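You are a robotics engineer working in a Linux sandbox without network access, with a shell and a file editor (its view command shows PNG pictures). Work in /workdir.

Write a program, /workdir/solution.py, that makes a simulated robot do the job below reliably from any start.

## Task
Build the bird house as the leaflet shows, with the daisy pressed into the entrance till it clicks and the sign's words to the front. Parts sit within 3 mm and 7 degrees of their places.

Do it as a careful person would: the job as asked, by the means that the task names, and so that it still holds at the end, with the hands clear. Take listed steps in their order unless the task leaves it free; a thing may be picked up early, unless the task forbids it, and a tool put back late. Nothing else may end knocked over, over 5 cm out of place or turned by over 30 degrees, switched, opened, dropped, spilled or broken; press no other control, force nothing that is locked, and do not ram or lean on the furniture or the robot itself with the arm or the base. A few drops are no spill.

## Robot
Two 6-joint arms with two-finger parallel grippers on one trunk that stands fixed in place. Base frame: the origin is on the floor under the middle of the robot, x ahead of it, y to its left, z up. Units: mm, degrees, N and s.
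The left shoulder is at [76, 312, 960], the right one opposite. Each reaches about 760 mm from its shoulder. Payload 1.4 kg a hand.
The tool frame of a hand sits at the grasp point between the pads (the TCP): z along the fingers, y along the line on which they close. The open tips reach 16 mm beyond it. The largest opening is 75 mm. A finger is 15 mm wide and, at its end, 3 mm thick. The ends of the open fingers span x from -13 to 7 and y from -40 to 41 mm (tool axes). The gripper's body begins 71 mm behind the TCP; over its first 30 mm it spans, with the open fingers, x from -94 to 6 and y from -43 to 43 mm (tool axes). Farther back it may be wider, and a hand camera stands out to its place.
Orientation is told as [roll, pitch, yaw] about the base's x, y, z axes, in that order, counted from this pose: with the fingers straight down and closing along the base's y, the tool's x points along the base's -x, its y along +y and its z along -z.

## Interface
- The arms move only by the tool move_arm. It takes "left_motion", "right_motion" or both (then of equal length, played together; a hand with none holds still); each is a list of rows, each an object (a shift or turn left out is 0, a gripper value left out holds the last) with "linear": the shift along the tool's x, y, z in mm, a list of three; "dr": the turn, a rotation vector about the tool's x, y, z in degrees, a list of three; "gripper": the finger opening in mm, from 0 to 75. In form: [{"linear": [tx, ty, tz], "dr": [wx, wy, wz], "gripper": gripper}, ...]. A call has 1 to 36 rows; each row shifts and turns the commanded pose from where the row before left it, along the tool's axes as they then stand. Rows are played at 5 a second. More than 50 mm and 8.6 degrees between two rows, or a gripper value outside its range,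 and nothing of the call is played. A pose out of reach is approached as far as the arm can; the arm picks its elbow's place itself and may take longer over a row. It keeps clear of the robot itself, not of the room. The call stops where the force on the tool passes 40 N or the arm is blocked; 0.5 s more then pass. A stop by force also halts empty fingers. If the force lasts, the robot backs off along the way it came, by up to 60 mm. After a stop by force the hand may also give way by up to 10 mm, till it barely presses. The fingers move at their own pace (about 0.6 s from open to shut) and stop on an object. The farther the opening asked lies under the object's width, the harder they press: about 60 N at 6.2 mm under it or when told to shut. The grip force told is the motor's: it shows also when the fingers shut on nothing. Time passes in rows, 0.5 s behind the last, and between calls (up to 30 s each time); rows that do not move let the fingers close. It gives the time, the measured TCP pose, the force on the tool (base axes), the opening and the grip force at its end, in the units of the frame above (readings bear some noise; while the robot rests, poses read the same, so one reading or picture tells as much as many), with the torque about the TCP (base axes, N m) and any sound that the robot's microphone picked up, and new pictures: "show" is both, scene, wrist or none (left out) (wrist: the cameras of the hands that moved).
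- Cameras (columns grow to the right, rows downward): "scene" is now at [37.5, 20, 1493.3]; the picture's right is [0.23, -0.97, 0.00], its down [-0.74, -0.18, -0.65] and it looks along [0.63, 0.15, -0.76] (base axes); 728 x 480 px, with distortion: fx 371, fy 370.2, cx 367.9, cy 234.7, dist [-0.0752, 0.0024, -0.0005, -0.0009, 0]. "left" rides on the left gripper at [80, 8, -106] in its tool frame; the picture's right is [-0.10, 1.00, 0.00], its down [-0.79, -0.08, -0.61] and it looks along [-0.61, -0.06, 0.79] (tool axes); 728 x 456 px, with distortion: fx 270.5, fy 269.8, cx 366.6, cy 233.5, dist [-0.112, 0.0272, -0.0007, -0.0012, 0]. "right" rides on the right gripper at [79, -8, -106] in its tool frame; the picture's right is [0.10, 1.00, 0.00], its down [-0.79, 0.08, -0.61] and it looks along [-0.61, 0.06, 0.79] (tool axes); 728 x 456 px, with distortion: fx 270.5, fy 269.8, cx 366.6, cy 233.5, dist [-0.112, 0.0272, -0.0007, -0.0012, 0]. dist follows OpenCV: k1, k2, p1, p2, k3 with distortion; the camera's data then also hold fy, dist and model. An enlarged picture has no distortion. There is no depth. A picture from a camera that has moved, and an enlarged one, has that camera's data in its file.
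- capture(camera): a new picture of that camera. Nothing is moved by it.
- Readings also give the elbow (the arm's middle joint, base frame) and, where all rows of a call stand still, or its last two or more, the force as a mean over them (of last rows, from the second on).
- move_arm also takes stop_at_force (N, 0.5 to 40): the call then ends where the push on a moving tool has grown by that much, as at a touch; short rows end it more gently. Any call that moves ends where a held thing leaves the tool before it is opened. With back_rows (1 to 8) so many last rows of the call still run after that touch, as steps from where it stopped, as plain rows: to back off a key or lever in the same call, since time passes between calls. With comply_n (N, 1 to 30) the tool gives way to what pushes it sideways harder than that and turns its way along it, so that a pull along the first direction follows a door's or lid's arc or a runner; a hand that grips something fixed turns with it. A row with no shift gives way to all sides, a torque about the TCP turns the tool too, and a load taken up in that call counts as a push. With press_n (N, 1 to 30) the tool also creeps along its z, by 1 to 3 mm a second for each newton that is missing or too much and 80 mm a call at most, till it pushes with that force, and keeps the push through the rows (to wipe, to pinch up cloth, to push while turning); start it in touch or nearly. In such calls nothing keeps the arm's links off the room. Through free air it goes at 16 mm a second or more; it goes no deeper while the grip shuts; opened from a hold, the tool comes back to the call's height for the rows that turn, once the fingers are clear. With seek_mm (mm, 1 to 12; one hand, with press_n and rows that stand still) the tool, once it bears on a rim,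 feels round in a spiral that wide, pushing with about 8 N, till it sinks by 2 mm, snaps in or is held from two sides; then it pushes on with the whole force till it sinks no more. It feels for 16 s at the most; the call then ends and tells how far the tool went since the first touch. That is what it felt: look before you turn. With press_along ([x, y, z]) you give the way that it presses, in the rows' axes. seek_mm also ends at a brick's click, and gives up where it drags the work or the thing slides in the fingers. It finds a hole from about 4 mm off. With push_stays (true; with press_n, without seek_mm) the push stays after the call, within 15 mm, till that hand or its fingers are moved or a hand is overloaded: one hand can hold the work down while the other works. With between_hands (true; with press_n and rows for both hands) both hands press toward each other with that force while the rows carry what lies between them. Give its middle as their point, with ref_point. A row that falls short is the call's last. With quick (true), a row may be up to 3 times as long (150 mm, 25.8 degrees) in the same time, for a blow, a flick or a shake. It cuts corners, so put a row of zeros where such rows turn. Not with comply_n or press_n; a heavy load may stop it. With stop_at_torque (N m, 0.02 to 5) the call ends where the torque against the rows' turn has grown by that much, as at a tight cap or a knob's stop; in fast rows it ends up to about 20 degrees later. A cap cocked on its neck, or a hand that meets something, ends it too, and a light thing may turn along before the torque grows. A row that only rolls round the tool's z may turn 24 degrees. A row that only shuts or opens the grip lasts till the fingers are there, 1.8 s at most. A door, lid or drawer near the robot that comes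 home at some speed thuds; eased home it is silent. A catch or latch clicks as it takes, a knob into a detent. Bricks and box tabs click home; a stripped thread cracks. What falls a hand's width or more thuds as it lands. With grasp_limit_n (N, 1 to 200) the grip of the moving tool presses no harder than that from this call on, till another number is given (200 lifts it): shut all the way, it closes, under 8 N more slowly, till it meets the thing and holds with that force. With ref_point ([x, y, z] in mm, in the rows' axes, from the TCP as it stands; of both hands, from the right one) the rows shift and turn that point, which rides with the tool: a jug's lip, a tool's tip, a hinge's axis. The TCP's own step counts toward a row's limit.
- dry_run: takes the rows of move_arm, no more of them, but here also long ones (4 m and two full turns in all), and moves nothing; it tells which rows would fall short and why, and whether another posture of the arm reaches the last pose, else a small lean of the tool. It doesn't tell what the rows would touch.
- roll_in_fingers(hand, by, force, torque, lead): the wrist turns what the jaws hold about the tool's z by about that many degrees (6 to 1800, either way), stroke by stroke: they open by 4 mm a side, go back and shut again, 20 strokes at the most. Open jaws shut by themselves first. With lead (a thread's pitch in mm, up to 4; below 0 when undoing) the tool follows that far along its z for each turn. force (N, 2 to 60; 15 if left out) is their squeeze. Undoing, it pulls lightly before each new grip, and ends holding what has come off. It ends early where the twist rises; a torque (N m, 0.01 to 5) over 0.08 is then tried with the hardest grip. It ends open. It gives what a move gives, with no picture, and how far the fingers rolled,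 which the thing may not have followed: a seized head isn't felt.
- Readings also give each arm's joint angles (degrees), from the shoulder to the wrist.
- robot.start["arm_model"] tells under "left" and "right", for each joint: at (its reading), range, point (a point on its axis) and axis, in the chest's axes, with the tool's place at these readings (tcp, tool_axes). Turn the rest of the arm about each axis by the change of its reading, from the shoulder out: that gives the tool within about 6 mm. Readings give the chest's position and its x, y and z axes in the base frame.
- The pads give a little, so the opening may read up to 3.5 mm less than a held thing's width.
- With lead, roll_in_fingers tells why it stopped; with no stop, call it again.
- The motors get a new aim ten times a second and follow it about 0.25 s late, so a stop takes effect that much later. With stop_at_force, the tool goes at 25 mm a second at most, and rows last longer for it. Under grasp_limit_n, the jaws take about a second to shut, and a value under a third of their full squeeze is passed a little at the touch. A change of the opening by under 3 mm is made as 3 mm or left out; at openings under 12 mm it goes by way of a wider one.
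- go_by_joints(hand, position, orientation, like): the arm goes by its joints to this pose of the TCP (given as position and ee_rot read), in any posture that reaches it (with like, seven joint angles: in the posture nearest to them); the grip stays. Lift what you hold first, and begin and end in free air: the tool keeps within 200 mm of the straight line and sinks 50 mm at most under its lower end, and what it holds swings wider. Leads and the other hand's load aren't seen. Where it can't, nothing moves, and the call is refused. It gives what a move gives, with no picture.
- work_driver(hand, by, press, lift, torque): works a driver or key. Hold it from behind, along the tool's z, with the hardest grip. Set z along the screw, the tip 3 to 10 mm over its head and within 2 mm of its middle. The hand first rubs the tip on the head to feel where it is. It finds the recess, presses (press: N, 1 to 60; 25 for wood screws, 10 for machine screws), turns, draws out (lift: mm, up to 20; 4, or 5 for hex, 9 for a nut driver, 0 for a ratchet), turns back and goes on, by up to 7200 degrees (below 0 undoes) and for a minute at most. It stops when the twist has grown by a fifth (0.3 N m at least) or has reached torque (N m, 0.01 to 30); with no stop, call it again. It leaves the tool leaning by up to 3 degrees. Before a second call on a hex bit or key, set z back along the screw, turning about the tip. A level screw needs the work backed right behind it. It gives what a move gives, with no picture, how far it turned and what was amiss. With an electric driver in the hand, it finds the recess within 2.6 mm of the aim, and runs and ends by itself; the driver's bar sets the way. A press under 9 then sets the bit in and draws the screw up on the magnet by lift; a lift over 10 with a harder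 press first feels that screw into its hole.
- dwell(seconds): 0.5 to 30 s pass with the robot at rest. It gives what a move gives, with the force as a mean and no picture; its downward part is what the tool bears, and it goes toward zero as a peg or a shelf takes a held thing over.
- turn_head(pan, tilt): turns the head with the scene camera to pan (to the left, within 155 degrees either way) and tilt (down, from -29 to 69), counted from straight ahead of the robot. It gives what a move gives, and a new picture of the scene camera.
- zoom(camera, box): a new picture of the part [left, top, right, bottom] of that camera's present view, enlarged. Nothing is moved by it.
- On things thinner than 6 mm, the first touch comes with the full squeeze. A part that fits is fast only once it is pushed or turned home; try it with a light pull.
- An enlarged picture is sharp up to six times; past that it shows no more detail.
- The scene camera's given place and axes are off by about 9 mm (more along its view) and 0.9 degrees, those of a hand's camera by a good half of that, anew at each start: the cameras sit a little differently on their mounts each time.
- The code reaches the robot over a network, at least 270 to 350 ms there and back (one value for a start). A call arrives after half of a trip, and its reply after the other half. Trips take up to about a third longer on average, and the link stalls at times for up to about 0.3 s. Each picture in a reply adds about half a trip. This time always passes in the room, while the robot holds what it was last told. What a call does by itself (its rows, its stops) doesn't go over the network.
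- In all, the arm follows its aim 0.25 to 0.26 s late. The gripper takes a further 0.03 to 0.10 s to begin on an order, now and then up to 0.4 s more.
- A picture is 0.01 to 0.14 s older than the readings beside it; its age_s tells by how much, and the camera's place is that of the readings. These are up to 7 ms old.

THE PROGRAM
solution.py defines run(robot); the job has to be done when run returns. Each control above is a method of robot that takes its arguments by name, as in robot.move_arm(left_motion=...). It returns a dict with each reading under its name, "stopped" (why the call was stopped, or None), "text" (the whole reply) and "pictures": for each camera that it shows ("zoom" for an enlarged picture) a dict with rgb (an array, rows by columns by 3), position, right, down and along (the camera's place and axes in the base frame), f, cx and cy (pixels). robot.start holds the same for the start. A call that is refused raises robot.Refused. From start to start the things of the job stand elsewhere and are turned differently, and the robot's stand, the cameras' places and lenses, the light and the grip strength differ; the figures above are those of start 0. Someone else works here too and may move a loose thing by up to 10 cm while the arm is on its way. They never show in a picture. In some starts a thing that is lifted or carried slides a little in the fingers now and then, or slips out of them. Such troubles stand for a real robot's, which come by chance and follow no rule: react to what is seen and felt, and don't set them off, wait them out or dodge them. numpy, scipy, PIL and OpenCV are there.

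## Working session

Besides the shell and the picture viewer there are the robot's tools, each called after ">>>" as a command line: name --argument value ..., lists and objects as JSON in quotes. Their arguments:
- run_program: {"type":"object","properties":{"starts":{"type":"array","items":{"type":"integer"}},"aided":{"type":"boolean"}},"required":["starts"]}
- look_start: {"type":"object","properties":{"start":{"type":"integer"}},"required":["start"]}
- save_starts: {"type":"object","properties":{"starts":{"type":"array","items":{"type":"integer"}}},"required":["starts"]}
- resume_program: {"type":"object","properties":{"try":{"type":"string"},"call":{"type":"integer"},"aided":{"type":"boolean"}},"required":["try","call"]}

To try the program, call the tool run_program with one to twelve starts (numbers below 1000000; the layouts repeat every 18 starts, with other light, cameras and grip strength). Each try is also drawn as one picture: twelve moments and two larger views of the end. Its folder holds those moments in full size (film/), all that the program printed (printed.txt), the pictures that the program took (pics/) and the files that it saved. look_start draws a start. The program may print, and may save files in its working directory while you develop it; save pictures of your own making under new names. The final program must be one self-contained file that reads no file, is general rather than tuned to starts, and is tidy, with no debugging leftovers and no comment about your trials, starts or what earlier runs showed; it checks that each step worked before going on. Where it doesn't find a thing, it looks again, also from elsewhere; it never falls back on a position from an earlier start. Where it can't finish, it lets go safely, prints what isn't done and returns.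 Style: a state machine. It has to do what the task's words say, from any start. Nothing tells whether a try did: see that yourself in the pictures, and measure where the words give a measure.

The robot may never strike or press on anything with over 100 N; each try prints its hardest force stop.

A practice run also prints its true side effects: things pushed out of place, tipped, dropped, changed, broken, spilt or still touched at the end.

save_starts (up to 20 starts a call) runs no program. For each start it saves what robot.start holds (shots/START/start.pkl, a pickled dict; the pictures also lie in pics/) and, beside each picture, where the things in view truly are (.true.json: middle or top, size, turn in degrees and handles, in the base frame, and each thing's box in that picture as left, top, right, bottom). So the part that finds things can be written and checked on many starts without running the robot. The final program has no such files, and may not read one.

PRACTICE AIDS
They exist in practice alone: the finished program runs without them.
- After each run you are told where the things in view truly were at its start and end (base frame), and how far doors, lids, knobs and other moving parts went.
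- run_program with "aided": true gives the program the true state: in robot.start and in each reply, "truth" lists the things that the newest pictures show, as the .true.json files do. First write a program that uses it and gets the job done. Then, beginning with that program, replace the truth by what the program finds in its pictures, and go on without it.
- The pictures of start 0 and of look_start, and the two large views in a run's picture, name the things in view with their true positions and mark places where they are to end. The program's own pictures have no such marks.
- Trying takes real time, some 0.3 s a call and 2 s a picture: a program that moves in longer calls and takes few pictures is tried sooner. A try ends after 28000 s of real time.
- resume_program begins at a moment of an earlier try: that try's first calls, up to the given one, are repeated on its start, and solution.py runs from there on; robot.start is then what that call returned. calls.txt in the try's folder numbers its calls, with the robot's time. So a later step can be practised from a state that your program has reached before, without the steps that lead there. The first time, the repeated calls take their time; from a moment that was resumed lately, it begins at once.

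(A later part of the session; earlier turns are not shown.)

```bash
cd /workdir && ls && ls runs | tail -8 && wc -l src/*.py
```

```text
__pycache__
dev
dry.sh
mk.sh
pics
runs
shots
solution.py
sp.sh
src
start0
024_start0
024_start1
024_start2
024_start3
025_start1
025_start3
025_start7
025_start8
   233 src/a_geometry.py
   232 src/b_vision.py
   196 src/c_parts.py
   276 src/d_arm.py
   220 src/e_plan.py
   364 src/f_scene.py
   461 src/g_hand.py
   196 src/h_job.py
  2178 total
```

```bash
cd /workdir && cat src/h_job.py
```

```text
# ---------------------------------------------------------------- the job

PATIENCE = 24  # surveys and setbacks in a row that bring the house no further


class Job:
    """The state machine: each state is a method that gives the next one."""

    def __init__(self, robot):
        self.link = Link(robot)
        self.scene = Scene(self.link)
        self.hands = [Hand(self.link, name, self.scene) for name in ("left", "right")]
        for hand, other in zip(self.hands, self.hands[::-1]):
            hand.other = other
        self.unready = list(self.hands)
        self.part = self.plan = self.steadying = self.base = None
        self.fruitless, self.fewest_open = 0, len(STEPS)

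    def run(self, state):
        while state:
            try:
                state = state()
            except Trouble as trouble:
                print(f"Setback: {trouble}.")
                self.fruitless += 1
                state = self.recover if self.fruitless < PATIENCE else self.give_up

    def survey(self):
        self.fruitless, self.plan = self.fruitless + 1, None
        if self.fruitless > PATIENCE:
            return self.give_up
        for hand in self.hands:
            hand.park()
        self.scene.survey()
        return self.take_bearings if self.unready else self.choose

    def take_bearings(self):
        self.unready[0].take_bearings()
        self.unready.pop(0).park()
        return self.take_bearings if self.unready else self.survey

    def choose(self):
        """Picks the next step of the leaflet, the part for it and the way to get it there."""
        scene, steps = self.scene, self.scene.open_steps()
        if not steps:
            return self.finish
        if len(steps) < self.fewest_open:
            self.fruitless, self.fewest_open = 0, len(steps)
        kind, held = STEPS[steps[0]].kind, [hand.part for hand in self.hands if hand.part]
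        if held and held[0].kind is not kind:
            return self.stow
        astray = (np.abs(offset(scene.home(), scene.bases["plate"])) > (12, 12, 9, 9, 9, 6)).any()
        can_shove = astray and not held and len(steps) < len(STEPS)
        if can_shove and steps[0] <= 4:
            return self.turn_plate
        goal = scene.slot(steps[0])
        if len(steps) == len(STEPS):
            goal = min(map(scene.slot, (2, 3)), key=lambda place: norm(place.pose[:3, 3] - self.hands[0].shoulder))
        parts = held or sorted((part for part in scene.standing() if part.kind is kind and part.step is None),
                               key=lambda part: norm(part.pose[:3, 3] - scene.bases["plate"][:3, 3]))
        if not parts:
            return self.search
        for planner in (self.plan_direct, self.plan_by_socket, self.plan_by_rest):
            for self.part in parts:
                self.plan = planner(self.part, goal)
                if self.plan:
                    return self.steady if held else self.pick
            if can_shove:
                return self.turn_plate
        if held:
            return self.stow
        raise Trouble(f"the {kind.name} cannot be brought to its place")

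    def search(self):
        """Looks with the hands' cameras for parts that the head's camera does not show."""
        for hand in self.hands:
            hand.look_around()
            hand.park()
        return self.survey

    def stow(self):
        """Gets rid of a held part that cannot go to its place now."""
        hand = next(hand for hand in self.hands if hand.part)
        self.part, room = hand.part, hand.room()
        stops = self.scene.holders(self.part.kind) + self.scene.rests(self.part)
        self.plan = min((direct_plan([hand], self.part, stop, room) for stop in stops), key=cost_of, default=None)
        if self.plan:
            return self.carry
        hand.put_down()
        return self.survey

    def plan_direct(self, part, goal):
        hands = sorted(self.hands, key=lambda hand: norm(hand.shoulder - part.pose[:3, 3]))
        if part.kind is not A_DAISY:
            return direct_plan(hands, part, goal, hands[0].room(part))
        gable = self.scene.built(goal.guides[0])
        for hand in hands:
            helper = hand.other
            found = ways(helper, gable.kind, STEADYING, self.scene.pose_of(gable), Z, helper.room(gable), PICK_PLAY)
            for grasp in sorted(found, key=lambda grasp: grasp.cost + found[grasp].cost)[:3]:
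                balls = arm_balls(helper, helper.solve([found[grasp].part @ grasp.hand])[0], hand_balls(12))[0]
                if plan := direct_plan([hand], part, goal, Room(self.scene.obstacles(part), balls)):
                    self.steadying = gable, grasp, found[grasp]
                    return plan
        return None

    def plan_by_socket(self, part, goal):
        return detour_plan(self.hands, part, goal, self.scene.sockets(part, goal), self.hands[0].room(part))

    def plan_by_rest(self, part, goal):
        stops = self.scene.sockets(part, goal) + self.scene.rests(part)
        return detour_plan(self.hands, part, goal, stops, self.hands[0].room(part))

    @property
    def two_handed(self):
        return self.part.kind is A_DAISY and self.plan.goal.step is not None

    def turn_plate(self):
        scene = self.scene
        strokes = [(stroke, hand, handle) for handle in map(scene.built, range(8)) if handle
                   for hand in self.hands if (stroke := hand.stroke(handle, scene.home()))]
        if not strokes:
            raise Trouble("the plate cannot be turned")
        stroke, hand, handle = min(strokes, key=lambda option: option[0][0])
        hand.shove(handle, *stroke[1:])
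        return self.survey

    def pick(self):
        self.plan.arm.take(self.part, self.plan)
        return self.steady

    def steady(self):
        """The other hand takes hold of the gable into which the daisy is pressed."""
        if self.two_handed:
            self.plan.arm.other.grasp(*self.steadying)
        return self.carry

    def carry(self):
        self.base = self.plan.arm.carry(self.plan)
        return self.insert

    def insert(self):
        hand = self.plan.arm
        if not self.plan.goal.sink:
            hand.lay_down(self.plan, self.base)
        elif self.two_handed:
            hand.press_home(hand.enter(self.plan, self.base))
        else:
            hand.push_home(hand.enter(self.plan, self.base), self.plan.goal.sink)
        return self.release

    def release(self):
        self.plan.arm.let_go(self.plan.grasp, self.plan.place)
        if self.two_handed:
            self.plan.arm.other.let_go(*self.steadying[1:])
        return self.check

    def check(self):
        """Looks, from a second place if need be, whether the part sits as it should."""
        hand, part, goal = self.plan.arm, self.part, self.plan.goal
        seat = hand.sight_seat(part, self.plan)
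        if seat is None or not seated(part.kind, goal.slot, seat):
            hand.step_back()
            seat = hand.sight_seat(part, self.plan)
        if seat is None:
            raise Trouble(f"the {part.kind.name} is not to be seen in its place")
        self.scene.settle(part, goal, seat)
        if part.step != goal.step:
            raise Trouble(f"the {part.kind.name} does not sit right")
        return self.survey

    def recover(self):
        if self.plan:
            self.plan.grasp.cost += 1.5
        for hand in sorted(self.hands, key=lambda hand: not hand.part):
            hand.back_off()
        return self.survey

    def finish(self):
        print("The bird house is built.")

    def give_up(self):
        for hand in self.hands:
            for action in (hand.back_off, *[hand.put_down] * bool(hand.part), hand.park):
                try:
                    action()
                except Trouble as trouble:
                    print(f"While letting go: {trouble}.")
        print("Not done:", ", ".join(STEPS[step].kind.name for step in self.scene.open_steps()))


def run(robot):
    job = Job(robot)
    job.run(job.survey)
```

```bash
cd /workdir && cat src/g_hand.py
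```

```text
# ---------------------------------------------------------------- what a hand can do

# Where the attempts to enter a place aim, in shares of the slack.
ASIDES = np.array([(0, 0)] * 6 + [(0, 1), (0, -1), (1, 0), (-1, 0), (0, 0)] * 3)


class Hand(Arm):
    """An arm at work.

    While it holds a part, hold is that part's pose in the tool's frame. While it works close to things, refuge is a
    pose in free air that it can go straight back to, and idle is the lag that it has when it touches nothing.
    """

    def __init__(self, link, name, scene):
        super().__init__(link, name)
        self.scene, self.other = scene, None
        self.part = self.hold = self.first_hold = self.width = self.held_gap = self.refuge = None
        self.idle = np.eye(4)
        self.parked = tool_pose((190, 520 * self.side, 1020), 55 * self.side)

    def present_grasp(self):
        return Grasp(inv(self.hold), self.width)

    def balls(self, opening=None):
        balls = hand_balls(max(self.gap, opening or 0))
        return np.concatenate([balls, placed(self.part.kind.balls, self.hold)[0]]) if self.part else balls

    def room(self, *but):
        other = self.other
        near = norm(other.pose[:3, 3] - other.parked[:3, 3]) > 60
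        return Room(self.scene.obstacles(*but), arm_balls(other, other.joints, other.balls())[0] if near else None)

    def way_to(self, *goals, opening=None, margin=14.0):
        """Poses through free air to the first of the goals that the hand can reach; or None."""
        room, balls = self.room(), self.balls(opening)
        return next(filter(None, (route(self, goal, room, balls, margin) for goal in goals)), None)

    def travel(self, *goals, opening=None):
        poses = self.way_to(*goals, opening=opening) or self.way_to(*goals, opening=opening, margin=7.0)
        if poses is None:
            raise Trouble(f"the {self.name} arm finds no clear way")
        self.fly(*poses, opening=opening)

    def fly(self, *poses, **options):
        self.refuge = None
        done = self.go(*poses, **options)
        if norm(self.lag[:3, 3]) > 7 or norm(rotvec(self.lag)) > 2:
            self.aim = self.read
        self.idle = self.lag
        self.check_grip()
        if not done:
            raise Trouble(f"the {self.name} arm was stopped on its way")

    def park(self):
        if norm(self.pose[:3, 3] - self.parked[:3, 3]) > 40:
            if self.scene.bases:
                self.travel(self.parked)
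            else:
                self.fly(self.parked)

    def ease(self):
        """Takes all push off the hand."""
        self.play([between(self.aim, self.read @ self.idle, share) for share in (0.25, 0.5, 0.75, 1)])

    def back_off(self):
        """Gets out into free air, with the part that the hand still holds."""
        if self.refuge is not None:
            self.ease()
            if not self.part and self.held_gap and self.gap < self.held_gap + 3:
                self.grip(min(75, self.gap + 10))
            self.fly(self.refuge, speed=8, lag=self.idle)
        if self.scene.bases and self.way_to(self.parked, margin=7.0) is None:
            self.fly(shift(0, 0, 50) @ self.pose, speed=10, stop_at_force=15)

    def view(self, points=None, margin=12):
        """A picture of the hand's camera, placed in the base frame and enlarged to hold the points."""
        pose = self.pose
        view = self.picture(None if points is None else apply(inv(pose), points), margin)
        view.pose = pose @ self.mount
        return view

    def in_view(self, *but, plate=None):
        """What may hide things from the hand's camera."""
        held = [(hand.part.kind.shape, hand.pose @ hand.hold) for hand in (self, self.other)
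                if hand.part and hand.part not in but]
        return self.cover(self.pose) + self.other.cover(self.other.pose) + held + self.scene.cover(*but, plate=plate)

    def take_bearings(self):
        """Learns the arm's errors from looks at the plate."""
        plate, good = self.scene.bases["plate"], 0
        away = plate[:3, 3] - self.shoulder
        for swing, tilt, height in ((0, 12, 185), (-35, 8, 160), (35, 18, 150), (0, 35, 170), (-15, 15, 200),
                                    (20, 25, 190)):
            yaw = np.degrees(np.arctan2(away[1], away[0])) + swing * self.side
            reach = apply(standing(*away, yaw), (-60 - 2 * tilt, 0, 0)) * (1, 1, 0)
            place = self.shoulder * (1, 1, 0) + unit(reach) * min(norm(reach), 420 + 2 * tilt)
            poses = self.way_to(*[tool_pose(place + Z * (PLATE_TOP + height + up), yaw, tilt) for up in (0, 40)],
                                margin=18 if good else 35)
            if poses is None:
                continue
            self.fly(*poses)
            if not good and not self.calibrate():
                continue
            doubt = 0.4 if good else 1.0
            view = self.view(apply(plate, PLATE.points), 45 * doubt)
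            seen = locate([view], PLATE, plate, np.array((20, 20, 12, 4, 4, 5)) * doubt,
                          across(view, plate, *np.array((42, 2, 8, 2)) * doubt), self.in_view("plate"))
            if seen.support > 0.6:
                self.learn(plate @ inv(seen.pose) @ self.pose)
                good += 1
                if good == 3:
                    return
        if not good:
            raise Trouble(f"the {self.name} hand's camera does not find the plate")

    # ------------------------------------------------------------ seeing things from close by

    def sight_base(self, views, name, pose, cover=()):
        """The pose of a board or the plate, from its own edges or else from what is built on it; or None."""
        spread, span = (5, 5, 3, 0.7, 0.7, 2), across(views[0], pose, 12, 1, 4, 1)
        seen = locate(views, BASES[name], pose, spread, span,
                      [*cover, *self.in_view(name, plate=pose if name == "plate" else None)])
        built = [part for part in self.scene.standing() if part.step is not None]
        if name == "plate" and built and (seen.support < 0.7 or seen.shown < 25):
            seen = locate(views, self.scene.house(), pose, spread, span, [*cover, *self.in_view(*built, plate=pose)])
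        return seen.pose if seen.support > 0.45 else None

    def find(self, part, pose):
        """The pose of a standing or lying part, or None; what it rests on or beside helps to tell its height."""
        shape, scene = part.kind.shape, self.scene
        name = scene.nearest_base(apply(pose, shape.middle))
        views = [self.view(apply(pose, shape.points), 30), self.view()]
        base = self.sight_base(views[::-1], name, scene.bases[name])
        cover = self.in_view(part, plate=base if name == "plate" else None)
        if base is None:
            seen = locate(views[:1], shape, pose, (4, 4, 3, 1.2, 1.2, 3), across(views[0], pose, 12, 0.7, 6, 2), cover)
        else:
            pose = base @ inv(scene.bases[name]) @ pose
            seen = better(*[locate(views[:1], shape, pose, (reach / 3, reach / 3, 1.2, 1, 1, 3),
                                   across(views[0], pose, reach, 0.7, 6, 2), cover) for reach in (2, 12)])
        return seen.pose if seen.support > SURE else None

    def sight_held(self, views):
        """Finds where the part sits in the fingers: near where it was taken, unless it has clearly slid down."""
        kind, hand, cover = self.part.kind, self.pose, self.in_view(self.part)
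        before, lean, depth = self.first_hold, 4 if kind.rolls else 0.8, 0.7 if self.width < 8 else 2.5
        sight = apply(before, kind.mouth).mean(0) - self.mount[:3, 3]
        axes = hand @ turn(Y * np.degrees(np.arctan2(sight[0], sight[2])))
        seen = better(*[locate(order, kind.shape, hand @ before, (1 + reach / 3, 0.7, depth, lean, lean, lean),
                               ((reach, 0.3), (1, 0.25), None, None, None, None), cover, axes)
                        for order, reach in ((views, 1.5), (views[::-1], 6))], 0.04)
        if seen.support < 0.75:
            down = -unit(hand[2, :3] * (1, 0, 1))
            guesses = [hand @ shift(0, 0, 8) @ turn(Y * tilt) @ shift(down * slide - 8 * Z) @ before @ turn(Z * roll)
                       for slide in range(0, 36, 7) for tilt in (-24, -12, 0, 12, 24)
                       for roll in ((-16, -8, 0, 8, 16) if kind is A_DAISY else (0,))]
            slid = locate(views, kind.shape, guesses, (4, 0.7, 2 * depth, lean, 4, lean),
                          ((5, 0.5), None, None, None, (6, 1.5), None), cover, axes)
            if better(seen, slid) is slid:
                seen, self.first_hold = slid, inv(hand) @ slid.pose
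        if seen.support < SURE:
            raise Trouble(f"the {kind.name} is not to be seen in the fingers")
        self.hold = inv(hand) @ seen.pose
        change = offset(inv(before), inv(self.first_hold))
        if norm(change[:3]) > 7 or norm(change[3:]) > (18 if kind.rolls else 7):
            raise Trouble(f"the {kind.name} has slid in the fingers")

    def sight_place(self, plan, base):
        """Looks at the held part and at its place. Gives the base's pose and the part's goal, as seen from here."""
        kind, scene, place = self.part.kind, self.scene, plan.goal
        mouths = np.r_[apply(self.pose @ self.hold, kind.mouth),
                       apply(base @ place.slot @ shift(0, 0, place.sink), kind.mouth)]
        views = [self.view(), self.view((mouths[:, None] + 22 * np.r_[np.eye(3), -np.eye(3)]).reshape(-1, 3))]
        self.sight_held(views)
        base = self.sight_base(views, place.base, base)
        if base is None:
            raise Trouble("the plate or board is not where it was")
        strays = []
        for guide in map(scene.built, place.guides):
            pose = base @ guide.seat
            seen = locate(views, guide.kind.shape, pose, guide.kind.wobble, None, self.in_view(guide, plate=base), pose)
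            if seen.support > 0.5:
                guide.seat = inv(base) @ seen.pose
            slot = STEPS[guide.step].slot
            strays.append(nearest_twin(guide.kind, guide.seat, slot) @ inv(slot))
        goal = place.slot
        if len(strays) == 1:
            goal = strays[0] @ goal
        elif strays:
            ends = apply(goal @ shift(0, 0, place.sink), kind.mouth)
            a, b = (apply(stray, end) for stray, end in zip(strays, ends))
            swing = np.degrees(np.cross(unit(ends[1] - ends[0]), unit(b - a))[2])
            goal = shift((a + b) / 2 - ends.mean(0)) @ about(ends.mean(0), turn(Z * swing)) @ goal
        return base, nearest_twin(kind, base @ goal, plan.place.part)

    def sight_seat(self, part, plan):
        """Looks how a part that has been let go sits. Gives its pose on its base; or None."""
        place, kind = plan.goal, part.kind
        known = self.scene.bases[place.base]
        views = [self.view(), self.view(apply(plan.place.part, kind.shape.points))]
        base = self.sight_base(views, place.base, known, [(kind.shape, plan.place.part)])
        base = known if base is None else base
        pose = base @ inv(known) @ plan.place.part
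        seen = locate(views, kind.shape, pose, np.array(kind.wobble) * 2,
                      ((2, 0.5), (2, 0.5), (12, 1), None, None, (9, 3) if kind.rolls else None),
                      self.in_view(part, plate=base if place.base == "plate" else None), pose)
        return inv(base) @ seen.pose if seen.support > SURE else None

    def step_back(self):
        """Moves to where the hand's camera has another view of what is before it."""
        self.travel(*[shift(back) @ self.pose for back in backs(self.pose, 35)[::-1]])

    def look_around(self):
        """Looks for the missing parts from above."""
        for reach, heading in ((300, 0), (420, -30), (460, -55), (440, 0)):
            heading *= self.side
            place = apply(standing(*self.shoulder[:2], 0, heading), (reach, 0, 1030))
            if self.scene.missing() and (poses := self.way_to(tool_pose(place, heading, 15))):
                self.fly(*poses)
                chart = Chart(self.view())
                for part in self.scene.missing():
                    self.scene.hunt(part, chart, None, lambda shape, pose, _: self.view(apply(pose, shape.points), 30))

    # ------------------------------------------------------------ taking and letting go

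    def grasp(self, part, grasp, way):
        """Shuts the fingers on a part."""
        self.travel(shift(way.back) @ way.part @ grasp.hand, opening=opening_for(grasp, PICK_PLAY))
        pose = self.find(part, way.part)
        if pose is None:
            self.step_back()
            pose = self.find(part, way.part)
            if pose is None:
                if part.step is None:
                    part.lose(part.pose)
                raise Trouble(f"the {part.kind.name} is not where it was")
            self.travel(shift(way.back) @ pose @ grasp.hand)
        hand = pose @ grasp.hand
        self.refuge = shift(way.back) @ hand
        self.go(*[shift(way.back * share) @ hand for share in (0.7, 0.35)], speed=12)
        self.go(hand, speed=8, lag=between(np.eye(4), self.lag, 0.7))
        self.settle(hand)
        self.idle = self.lag
        if grasp.low:
            self.go(shift(0, 0, -4) @ hand, speed=3, lag=self.idle)
        self.grip(0)
        self.hold = self.first_hold = nudge(offset(self.pose, hand) * (1, 0, 1, 0, 1, 0)) @ inv(grasp.hand)
        self.width, self.held_gap = grasp.width, self.gap
        if abs(self.gap - grasp.width + 1.6) > 3.2 or self.gap < 1.5:
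            raise Trouble(f"the fingers missed the {part.kind.name}")

    def take(self, part, plan):
        self.grasp(part, plan.grasp, plan.pick)
        self.part, part.held, hand = part, True, self.pose
        self.fly(shift(part.out / 2) @ hand, shift(part.out) @ hand, speed=9, lag=self.lag)

    def check_grip(self):
        if self.part and self.gap < max(1.0, self.held_gap - 8):
            part, self.part = self.part, None
            part.lose(self.pose)
            raise Trouble(f"the {part.kind.name} has slipped from the fingers")

    def put_down(self):
        """Lowers the held part onto the nearest bare piece of board or table and lets it go there."""
        kind, hand, room = self.part.kind, self.pose, self.room()
        lowest = apply(hand @ self.hold, kind.solid.points)[:, 2].min()
        spots = sorted(grid((300, 30), (300, 30), None), key=norm)
        goals = [shift(spot + Z * (self.scene.ground(hand[:3, 3] + spot) + 9 - lowest)) @ hand for spot in spots]
        self.travel(*itertools.compress(goals, room.gap(placed(self.balls(75), goals)) > 8))
        self.go(shift(0, 0, -12) @ self.pose, speed=5, lag=self.idle)
        self.let_go(self.present_grasp(), Way(0, self.pose @ self.hold, Z * 60))

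    def let_go(self, grasp, way):
        """Opens the fingers and draws them away from the part."""
        self.grip(opening_for(grasp, PLACE_PLAY))
        if self.part:
            self.part.lose(way.part)
            self.part = None
        hand = self.pose
        self.fly(*[shift(way.back * share) @ hand for share in (0.3, 0.6, 1)], speed=10, lag=self.idle)

    # ------------------------------------------------------------ putting parts in

    def carry(self, plan):
        """Brings the held part before its place. Gives the base's pose as the hand's camera shows it."""
        place, out = plan.goal, plan.goal.out
        self.travel(*[shift(out + unit(out) * more) @ plan.place.part @ inv(self.hold) for more in (27, 12, 0)])
        known = self.scene.bases[place.base]
        base, _ = self.sight_place(plan, known)
        if place.base == "plate" and (np.abs(offset(known, base)) < (5, 5, 5, 2, 2, 2)).all():
            before = self.pose
            self.learn(known @ inv(base) @ before)
            base = self.pose @ inv(before) @ base
        self.refuge = self.pose
        return base

    def height(self, goal):
        """How far the held part is from its goal, along the way in."""
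        return (inv(goal) @ self.pose @ self.hold)[2, 3]

    def lead(self, goal, *heights):
        """Takes the aim, row by row, to where the held part has these heights."""
        hands = [goal @ shift(0, 0, height) @ inv(self.hold) for height in heights]
        self.play([read @ self.idle for read in self.reads_for(hands)])
        self.check_grip()

    def hover(self, goal, height):
        """Brings the held part to a height over its goal, always from above, so that the arm lags alike.

        Tells whether it hangs free there.
        """
        now, hand = self.height(goal), self.pose
        rise = [shift(goal[:3, 2] * (height + 12 - now)) @ hand] if now < height + 8 else []
        self.go(*rise, goal @ shift(0, 0, height + 10) @ inv(self.hold), speed=9, lag=self.idle)
        self.lead(goal, *[height + up for up in (6, 3, 1, 0)])
        self.refuge = shift(goal[:3, 2] * 18) @ self.pose
        if (now := self.height(goal)) > height + 3.5:
            self.lead(goal, height - 2, height - 4)
            if self.height(goal) > now - 1.2:
                return False
        self.idle = self.lag
        return True

    def felt(self, goal, sink, touches):
        """Moves a goal to the height at which the held part has touched its rim.

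        It moves by turns along the way in and along the line of sight, about which a picture tells least.
        """
        if not touches:
            return goal
        excess = max((inv(goal) @ touch @ self.hold)[2, 3] for touch in touches[-2:]) - sink
        way = axis = goal[:3, 2]
        if len(touches) % 2 == 0 and abs(excess) < 4.5:
            sight = unit(apply(self.pose @ self.hold, self.part.kind.mouth).mean(0) - (self.pose @ self.mount)[:3, 3])
            way = axis + 20 * (sight @ axis) * sight
        return shift(way * excess / (way @ axis)) @ goal

    def enter(self, plan, base):
        """Tries till the held part has entered its place. Gives its goal."""
        kind, sink, touches = self.part.kind, plan.goal.sink, []
        seen = nearest_twin(kind, base @ plan.goal.slot, plan.place.part)
        for attempt, aside in enumerate(ASIDES):
            if not self.hover(self.felt(seen, sink, touches), sink + (10 if attempt == 0 else 3.5)):
                touches.append(self.pose)
                continue
            base, seen = self.sight_place(plan, base)
            goal = self.felt(seen, sink, touches)
            miss = np.abs(apply(inv(goal) @ self.pose @ self.hold, kind.mouth) - kind.mouth)[:, :2]
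            if (miss > kind.slack + 1.3).any() or not 0.5 < self.height(goal) - sink < 7:
                continue
            aim = goal @ shift(*aside * kind.slack, sink)
            for heights in ((1.5, 0.2, -1.2, -2.6), (-4, -5.5)):
                self.lead(aim, *heights)
                if self.height(aim) > 1.6 + 0.85 * heights[-1]:
                    touches.append(self.pose)
                    break
            else:
                return goal
        raise Trouble(f"the {kind.name} does not go in")

    def push_home(self, goal, sink):
        """Lowers a part that has entered its place, presses it down and takes the push off it again."""
        axis, entered, start, force = goal[:3, 2], self.pose, self.height(goal), 0
        while force < 12 and (height := self.height(goal)) > -8:
            stride = np.clip(height + 1, 3, 6 if height > start - 4 else 12)
            self.go(*[shift(axis * (height - start - stride * share)) @ entered for share in (0.5, 1)], speed=6,
                    lag=self.idle @ self.strain(-axis * force))
            self.check_grip()
            if height - self.height(goal) < min(stride / 2, 2):
                if self.height(goal) < 5 and force:
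                    break
                force += 4
        home = -7 < self.height(goal) < 0.45 * sink
        self.go(shift(axis * 2) @ self.pose, speed=6, lag=self.idle)
        if not home:
            raise Trouble(f"the {self.part.kind.name} sticks on its way in")

    def press_home(self, goal):
        """Presses the held part till it clicks, while the other hand holds the work down and against the push."""
        axis, helper = goal[:3, 2], self.other
        home, rest = self.reads_for([goal @ shift(0, 0, 1) @ inv(self.hold)])[0] @ self.idle, helper.aim

        def press(force, weight=14):
            aims = {self: home @ self.strain(-axis * force), helper: rest @ helper.strain(axis * 0.7 * force - Z * weight)}
            rows = {f"{hand.name}_motion": hand.motion([between(hand.aim, aim, k / 4) for k in (1, 2, 3, 4, 4, 4)])
                    for hand, aim in aims.items()}
            reply = self.link.call("move_arm", **rows)
            for hand, aim in aims.items():
                hand.aim = aim if reply["stopped"] is None else hand.read
            return reply

        clicked = False
        for force in range(0, 37, 3):
            reply = press(force)
            clicked = re.search(r"heard:.*(snap|click)", reply["text"])
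            if clicked or reply["stopped"] or self.height(goal) < -12:
                break
        for share in (0.7, 0.35, 0):
            if not reply["stopped"]:
                reply = press(force * share, 14 if share else 8)
        helper.ease()
        if not clicked:
            raise Trouble(f"the {self.part.kind.name} does not click")

    def lay_down(self, plan, base):
        """Lowers the held part onto a flat top."""
        for height in (12, -1.5):
            goal = nearest_twin(self.part.kind, base @ plan.goal.slot, plan.place.part)
            self.go(shift(0, 0, height) @ goal @ inv(self.hold), speed=6, lag=self.idle)
            if height > 0:
                self.idle = self.lag
                base, _ = self.sight_place(plan, base)
        self.ease()

    # ------------------------------------------------------------ moving the plate

    def stroke(self, handle, goal):
        """How the hand gets the plate farthest toward a goal by a built-in part: cost, grasp, way and plate poses."""
        scene, plate = self.scene, self.scene.bases["plate"]
        slide, swing = goal[:3, 3] - plate[:3, 3], wrap(yaw_of(goal) - yaw_of(plate))
        path = [shift(slide * share) @ plate for share in np.linspace(0, 1, 2 + int(norm(slide) / 15))]
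        path += [path[-1] @ turn(Z * swing * share) for share in np.linspace(0, 1, 2 + int(abs(swing) / 6))[1:]]
        usable, best = usable_grasps(self, handle.kind)[:8], None
        fixed = self.room("plate", *[part for part in scene.parts if part.step is not None])
        for twin in handle.kind.twins:
            found = ways(self, handle.kind, usable, scene.pose_of(handle), Z * 5, self.room(handle), PICK_PLAY, [twin])
            for grasp, way in found.items():
                hands = np.array(path) @ inv(plate) @ way.part @ grasp.hand
                joints, slack = self.solve(np.r_[hands, shift(backs(hands[0])[1]) @ hands])
                fine = (slack > 7) & (fixed.gap(arm_balls(self, joints, hand_balls(40))) > 8)
                length = np.argmin(np.r_[fine.reshape(2, -1).all(0), False])
                cost = grasp.cost + way.cost - length
                if length > 1 and (best is None or cost < best[0]):
                    best = cost, grasp, way, path[:length]
        return best

    def shove(self, handle, grasp, way, path):
        """Takes the plate along a path by a built-in part."""
        self.grasp(handle, grasp, way)
        grip, self.refuge = inv(path[0]) @ self.pose, None
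        self.go(*[shift(0, 0, -2) @ plate @ grip for plate in path[1:]], speed=10, lag=self.idle, stop_at_force=20)
        for last in (False, True):
            guess = self.pose @ inv(grip)
            view = self.view()
            seen = locate([view], PLATE, guess, (6, 6, 2, 1, 1, 6), across(view, guess, 14, 1, 14, 1.5),
                          self.in_view("plate", plate=guess))
            if seen.support < SURE:
                self.ease()
                break
            plate = self.scene.bases["plate"] = standing(*seen.pose[:2, 3], PLATE_TOP, yaw_of(seen.pose))
            further = path[-1] @ inv(plate) @ self.pose
            if last or (np.abs(offset(plate, path[-1])) < (4, 4, 9, 9, 9, 2.5)).all() or self.solve([further])[1][0] < 2:
                upright = seen.pose @ inv(path[0]) @ way.part @ grasp.hand
                self.go(upright, speed=6, lag=self.idle)
                self.settle(upright, 1.5)
                self.idle = self.lag
                break
            self.go(further, speed=6, lag=self.lag)
        self.let_go(grasp, way._replace(back=backs(self.pose)[1]))
```

```bash
cd /workdir && cat src/f_scene.py
```

```text
# ---------------------------------------------------------------- what stands where

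MAP_STEP, MAP_LEVEL = 3.0, 753.0
MAP_CORNER = np.array([130.0, -720.0])
MAP = np.stack(np.meshgrid(np.arange(MAP_CORNER[0], 860, MAP_STEP), np.arange(MAP_CORNER[1], 720, MAP_STEP),
                           [MAP_LEVEL]), -1)[:, :, 0]
BASES = {"plate": PLATE, **BOARDS}
SURE = 0.47


def nearest_twin(kind, pose, wanted):
    return min((pose @ twin for twin in kind.twins), key=lambda twin: norm(rotvec(inv(twin) @ wanted)))


def seated(kind, slot, seat):
    middle = shift(kind.shape.middle)
    miss = offset(nearest_twin(kind, slot, seat) @ middle, seat @ middle)
    return norm(miss[:3]) < 2.7 and norm(miss[3:] * (1, 1, kind is not A_DAISY)) < 6.3


class Chart:
    """A view laid flat on the table, in which things are looked for by their colour and size."""

    def __init__(self, view):
        self.eye = view.pose[:3, 3]
        points = apply(inv(view.pose), MAP)
        pixels = view.pixels(points)
        self.shown = view.inside(pixels) & (points[..., 2] > 0.5 * norm(points))
        self.tones = np.log(view.sample(view.soft(0.8), pixels)) @ TONES
        tones = self.tones[self.shown]
        self.table = np.median(tones[tones[:, 0] >= np.median(tones[:, 0])], 0)

    def likeness(self, colour):
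        away = norm(self.tones[..., 1:] - self.table[1:] - colour) / (0.04 + 0.4 * norm(colour))
        return np.float32(np.exp(-away ** 2) * self.shown)

    def changes(self, other):
        return np.float32(np.clip(norm(cv2.GaussianBlur(self.tones - other.tones, (0, 0), 0.8)) / 0.05 - 1, 0, 1))

    def outlines(self, shape, pose):
        """The chart's polygons that a shape covers."""
        found = []
        for solid in shape.solids:
            rays = apply(pose, solid.edges()[:, 0]) - self.eye
            flat = self.eye[:2] + rays[:, :2] * ((MAP_LEVEL - self.eye[2]) / np.minimum(rays[:, 2:], -20))
            found.append(cv2.convexHull(np.float32((flat - MAP_CORNER) / MAP_STEP))[:, 0])
        return found

    def mask(self, things, size=MAP.shape[:2], corner=0):
        mask = np.zeros(size, np.float32)
        for shape, pose in things:
            for outline in self.outlines(shape, pose):
                cv2.fillConvexPoly(mask, np.int32((outline - corner) * 16), 1.0, shift=4)
        return mask

    def likely(self, likeness, shape, poses, places=4):
        """Shifts each pose to where its shape covers most of the likeness. Gives the best ones, place by place."""
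        found = []
        for pose in poses:
            points = np.concatenate(self.outlines(shape, pose))
            corner = np.floor(points.min(0)) - 5
            stamp = self.mask([(shape, pose)], np.int32(points.max(0) - corner + 6)[::-1], corner)
            rim = cv2.dilate(stamp, np.ones((7, 7))) - stamp
            scores = cv2.filter2D(likeness, -1, stamp / stamp.sum() - 0.7 * rim / rim.sum(), anchor=(0, 0),
                                  borderType=cv2.BORDER_CONSTANT)
            scale = MAP_STEP * (self.eye[2] - apply(pose, shape.middle)[2]) / (self.eye[2] - MAP_LEVEL)
            for _ in range(places):
                _, score, _, cell = cv2.minMaxLoc(scores)
                cv2.circle(scores, cell, 15, -1.0, -1)
                found.append((score, shift(*(cell - corner) * scale, 0) @ pose))
        groups = []
        for score, pose in sorted(found, key=lambda pair: -pair[0]):
            near = [g for g in groups if norm(apply(g[0], shape.middle) - apply(pose, shape.middle)) < 40]
            if near:
                near[0].append(pose)
            elif score > 0.08 and len(groups) < places:
                groups.append([pose])
        return groups


class Part:
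    """A part of the kit. Once built in, it has a step of the leaflet and a seat on the plate.

    A loose one has a pose, if that is known, and the shift out that frees it; last is where it was last seen.
    """

    def __init__(self, kind):
        self.kind, self.pose, self.step, self.seat = kind, None, None, None
        self.out, self.held, self.last = Z * RISE, False, None

    def lose(self, last):
        self.pose, self.step, self.out, self.held, self.last = None, None, Z * RISE, False, last


class Place:
    """Where a part can be put: a slot on a base, with the step of the leaflet that this does, if any."""

    def __init__(self, scene, base, slot, sink, step=None, guides=(), cost=0.0):
        self.base, self.slot, self.sink, self.step, self.guides, self.cost = base, slot, sink, step, guides, cost
        self.pose = scene.bases[base] @ slot
        self.out = self.pose[:3, 2] * (sink + HOVER) if sink else Z * RISE


class Scene:
    """The plate, the boards and the parts, as the head's camera shows them."""

    def __init__(self, link):
        self.link, self.bases, self.parts = link, {}, [Part(step.kind) for step in STEPS]
        self.mounting, self.pans, self.view, self.chart = np.eye(4), [0, 18, -18], None, None

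    @property
    def middle(self):
        return (self.bases["left"][:3, 3] + self.bases["right"][:3, 3]) / 2

    @property
    def scenery(self):
        return SCENERY, shift(*self.middle[:2], 0)

    def built(self, step):
        return next((part for part in self.parts if part.step == step), None)

    def pose_of(self, part, plate=None):
        return part.pose if part.step is None else (self.bases["plate"] if plate is None else plate) @ part.seat

    def standing(self, *but):
        return [part for part in self.parts if part not in but and not part.held and self.pose_of(part) is not None]

    def cover(self, *but, plate=None):
        """What may hide things from a camera."""
        return ([(part.kind.shape, self.pose_of(part, plate)) for part in self.standing(*but)]
                + [(BASES[name], plate if name == "plate" and plate is not None else pose)
                   for name, pose in self.bases.items() if name not in but])

    def obstacles(self, *but):
        return (SURROUNDINGS + [self.scenery]
                + [(BASES[name], pose) for name, pose in self.bases.items() if name not in but]
                + [(part.kind.solid, self.pose_of(part)) for part in self.standing(*but)])

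    def house(self, *but):
        """The built-in parts as one shape on the plate."""
        return Shape([solid.moved(part.seat) for part in self.standing(*but) if part.step is not None
                      for solid in part.kind.shape.solids])

    def nearest_base(self, point):
        return min(self.bases, key=lambda name: BASES[name].distance(self.bases[name], [point])[0])

    def ground(self, point):
        """The height of the plate, board or table under a point."""
        return max([TABLE_TOP] + [pose[2, 3] for name, pose in self.bases.items()
                                  if BASES[name].solids[0].holds(apply(inv(pose), [point])[:, :2])[0]])

    def grounded(self, kind, pose, eye):
        """The pose, shifted along the line of sight till the part rests on what is under it."""
        points = apply(pose, kind.shape.points)
        lowest = points[:, 2].min()
        foot = points[points[:, 2] < lowest + 1].mean(0)
        return shift((eye - foot) * (self.ground(foot) - lowest) / (eye - foot)[2]) @ pose

    def close_view(self, shape, pose, margin=10):
        view = self.link.enlarge("scene", self.view, apply(inv(self.view.pose) @ pose, shape.points), margin)
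        view.pose = self.view.pose
        return view

    def survey(self):
        """Brings all places up to date; the arms have to be out of the way."""
        first, before = not self.bases, self.chart
        self.view = View(self.link.call("turn_head", pan=self.pans[0], tilt=52)["pictures"]["scene"])
        self.view.pose = self.view.pose @ self.mounting
        self.find_bases(Chart(self.view), 8.0 if first else 0.3)
        if first:
            self.level()
        self.chart = Chart(self.view)
        changes = None if before is None else self.chart.changes(before)
        for part in self.standing():
            if part.step is None and changes is not None:
                mask = self.chart.mask([(part.kind.solid, part.pose)])
                if (changes * mask).sum() > 0.1 * mask.sum():
                    self.confirm(part)
        self.find_in_holders()
        for part in self.missing():
            self.find_in_slot(part) or self.hunt(part, self.chart, changes, self.close_view)
        self.inspect(changes)

    def missing(self):
        return [part for part in self.parts if self.pose_of(part) is None and not part.held]

    def inspect(self, changes):
        """Makes sure that the built-in parts are in their seats; one that shows elsewhere is loose again."""
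        built = [part for part in self.standing() if part.step is not None]
        view = built and self.close_view(self.house(), self.bases["plate"], 12)
        for part in built:
            pose, step = self.pose_of(part), part.step
            seen = locate([view], part.kind.shape, pose, np.array(part.kind.wobble) * 2, None, self.cover(part), pose)
            if seen.support < 0.4 and seen.shown > 20:
                part.lose(pose)
                if not (self.find_in_slot(part) or self.hunt(part, self.chart, changes, self.close_view)):
                    part.step = step

    def find_bases(self, chart, height_spread):
        spread, bases = (8, 8, height_spread, height_spread / 6, height_spread / 6, 5), dict(self.bases)
        for name, shape in BASES.items():
            cover = [(part.kind.shape, self.pose_of(part)) for part in self.standing()] + [STAND]
            for guesses in self.base_guesses(chart, name, bases):
                view = self.close_view(shape, guesses[0], 20) if name == "plate" else self.view
                best = locate([view], shape, guesses, spread, across(view, guesses, 12, 1.5, 6, 1.5), cover)
                if best.support > SURE:
                    bases[name] = standing(*best.pose[:2, 3], guesses[0][2, 3], yaw_of(best.pose))
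                    break
            else:
                self.pans.append(self.pans.pop(0))
                raise Trouble(f"the {name if name == 'plate' else name + ' board'} is not to be seen")
        self.bases = bases

    @staticmethod
    def base_guesses(chart, name, bases):
        if name in bases:
            yield [bases[name]]
        if name == "plate":
            poses = [standing(450, 0, PLATE_TOP, yaw) for yaw in range(0, 180, 6)]
            for group in chart.likely(chart.likeness(LAWN), PLATE, poses, 2):
                yield [group[0], group[0] @ turn(Z * 180)]
        else:
            side = 1 if name == "left" else -1
            likeness = chart.likeness(BROWN) * np.float32(side * (MAP[..., 1] - bases["plate"][1, 3]) > 0)
            poses = [standing(450, 300 * side, BOARD_TOP, yaw) for yaw in range(-120, -59, 3)]
            for group in chart.likely(likeness, BOARD, poses, 2):
                yield group[:1]

    def level(self):
        """Corrects the camera's height and lean, so that the plate and the boards lie on the table."""
        names = list(self.bases)
        views = [self.close_view(BASES[name], self.bases[name]) for name in names]

        def tilted(v):
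            return about(self.middle, nudge(np.r_[0, 0, v[:3], 0]))

        def moved(v, k):
            return self.bases[names[k]] @ standing(v[3 + 3 * k], v[4 + 3 * k], 0, v[5 + 3 * k])

        items = [(view, BASES[name], lambda v, k=k: tilted(v) @ moved(v, k), [STAND])
                 for k, name in enumerate(names) for view in (self.view, views[k])]
        fit = Fit(items[::2], [10, 1, 1] + [10, 10, 2] * 3).refine((10, 7, 5, 3))
        fit.items = Fit(items, fit.spread).items
        fit.refine((5, 3, 2, 2))
        pose = inv(tilted(fit.value)) @ self.view.pose
        self.bases = {name: moved(fit.value, k) for k, name in enumerate(names)}
        self.mounting, self.view.pose = self.mounting @ inv(self.view.pose) @ pose, pose

    def sight(self, part, view, guesses, lean=0.5):
        return locate([view], part.kind.shape, guesses, (5, 5, lean + 0.5, lean, lean, 8),
                      across(view, guesses, 7, 1, 9, 3), self.cover(part))

    def confirm(self, part):
        seen = self.sight(part, self.close_view(part.kind.shape, part.pose), part.pose)
        if seen.support > SURE:
            part.pose = seen.pose
        else:
            part.lose(part.pose)

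    def home(self):
        """Where the plate goes next: between the boards, and once it faces the robot, within easy reach."""
        near, far = (70, 80) if abs(wrap(yaw_of(self.bases["plate"]) + 90)) < 30 else (50, 40)
        x, y, _ = self.middle
        return standing(np.clip(430, x - near, x + far), y, PLATE_TOP, -90)

    def open_steps(self):
        return [step for step in range(len(STEPS)) if self.built(step) is None]

    def slot(self, step):
        kind, slot, guides = STEPS[step]
        return Place(self, "plate", slot, kind.sink, step, guides)

    def holders(self, kind, *but):
        """The places in those of a kind's holders that hold no part."""
        places = [Place(self, side, shift(place), size[2] if kind.sink > 50 else kind.sink)
                  for side in BOARDS for other, place, size in HOLDERS[side] if other is kind]
        return [place for place in places if self.vacant(place, *but)]

    def vacant(self, place, *but):
        return all(norm((place.pose - self.pose_of(part))[:3, 3]) > 10 for part in self.standing(*but))

    def sockets(self, part, goal):
        """Where a part can be stood up on its way to its goal: holders, and the open slots of its kind."""
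        kind = part.kind
        slots = [self.slot(step) for step in self.open_steps() if STEPS[step].kind is kind]
        slots = [slot for slot in slots if kind is A_BIRD or not slot.guides and slot.step != goal.step]
        return [Place(self, place.base, place.slot @ turn(Z * yaw), place.sink, None, place.guides, 2)
                for place in self.holders(kind, part) + slots if self.vacant(place, part)
                for yaw in range(0, 360 // len(kind.twins), 45 if kind is A_BIRD else 180)]

    def rests(self, part):
        """Where a part can be laid down on the boards, well clear of everything."""
        kind, places = part.kind, []
        for side, rest, yaw in itertools.product(BOARDS, kind.rests, range(0, 360, 45)):
            if kind in (A_POST, A_BIRD) and rest[2, 2] > 0.9:
                continue
            slots = [standing(x, y, 0, yaw) @ rest for x in range(-105, 106, 35) for y in range(-105, 106, 35)]
            poses = self.bases[side] @ np.array(slots)
            balls = placed(kind.balls, poses)
            inside = (np.abs(placed(kind.balls, slots)[..., :2]) < (135, 145)).all((1, 2))
            balls[..., 2] = BOARD_TOP + 10
            gaps = Room([(shape, pose) for shape, pose in self.obstacles(part) if shape is not BOARDS[side]]
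                        + [(hull(*BOARDS[side].solids[1:]), self.bases[side])]).gap(balls) * inside
            merit = np.minimum(gaps, 20) - 0.03 * norm(poses[:, :2, 3] - self.bases["plate"][:2, 3])
            if gaps[merit.argmax()] > 8:
                places.append(Place(self, side, slots[merit.argmax()], 0, cost=4))
        return places

    def find_in_holders(self):
        guessed = []
        for part in self.missing():
            for place in self.holders(part.kind)[:1]:
                part.pose = place.pose
                guessed.append(part)
        for part in guessed:
            guesses = [part.pose @ turn(Z * yaw) for yaw in ((0, 90, 180, 270) if part.kind is A_BIRD else (0,))]
            best = self.sight(part, self.close_view(part.kind.shape, part.pose), guesses)
            part.pose = best.pose if best.support > SURE else None

    def find_in_slot(self, part):
        """Looks for a part in the open slot at which it was last seen. Tells whether it is there, seated or not."""
        kind = part.kind
        for place in map(self.slot, self.open_steps() if part.last is not None else ()):
            if STEPS[place.step].kind is kind and norm((place.pose - part.last)[:3, 3]) < 25:
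                guesses = [place.pose @ nudge((0, 0, height, x, y, 0)) for height in {0, min(kind.sink, 11), kind.sink}
                           for x, y in grid((12, 12), (12, 12))]
                view = self.close_view(kind.shape, place.pose, 14)
                seen = locate([view], kind.shape, place.pose, np.array(kind.wobble) * 2, None, self.cover(part))
                if seen.support < 0.6:
                    seen = self.sight(part, view, guesses, 6)
                if seen.support > SURE:
                    self.settle(part, place, inv(self.bases["plate"]) @ seen.pose)
                    return True
        return False

    def settle(self, part, place, seat):
        """Notes where a part stands on the base of a place: built in, if that is how it sits."""
        part.pose, part.out = self.bases[place.base] @ seat, place.out
        if place.step is not None and seated(part.kind, place.slot, seat):
            part.step, part.seat = place.step, seat

    def hunt(self, part, chart, changes, close_view):
        """Looks for a part everywhere, in all the ways in which it can lie. Tells whether it is found."""
        kind = part.kind
        side = "left" if any(holder[0] is kind for holder in HOLDERS["left"]) else "right"
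        near = self.bases[side][:2, 3] if part.last is None else part.last[:2, 3]
        poses = [standing(*near, MAP_LEVEL, yaw) @ rest for rest in kind.rests
                 for yaw in range(0, 360 // len(kind.twins) if abs(rest[2, 2]) > 0.9 else 360, 15)]
        free = 1 - chart.mask([(p.kind.solid, self.pose_of(p)) for p in self.standing()] + [self.scenery])
        free *= np.abs(MAP[..., 1] - self.middle[1]) < 580
        likeness = chart.likeness(kind.colour) * free
        for likeness in ([] if changes is None else [(likeness + 0.3 * free) * changes]) + [likeness]:
            for group in chart.likely(likeness, kind.patch, poses):
                guesses = [self.grounded(kind, pose, chart.eye) for pose in group[:48]]
                view = close_view(kind.shape, guesses[0], 14)
                best = self.sight(part, view, guesses, 0.3)
                best = better(self.sight(part, view, self.grounded(kind, best.pose, chart.eye), 0.3),
                              self.sight(part, view, guesses, 4))
                if best.support > SURE:
                    part.pose = best.pose
                    return True
        return False
```

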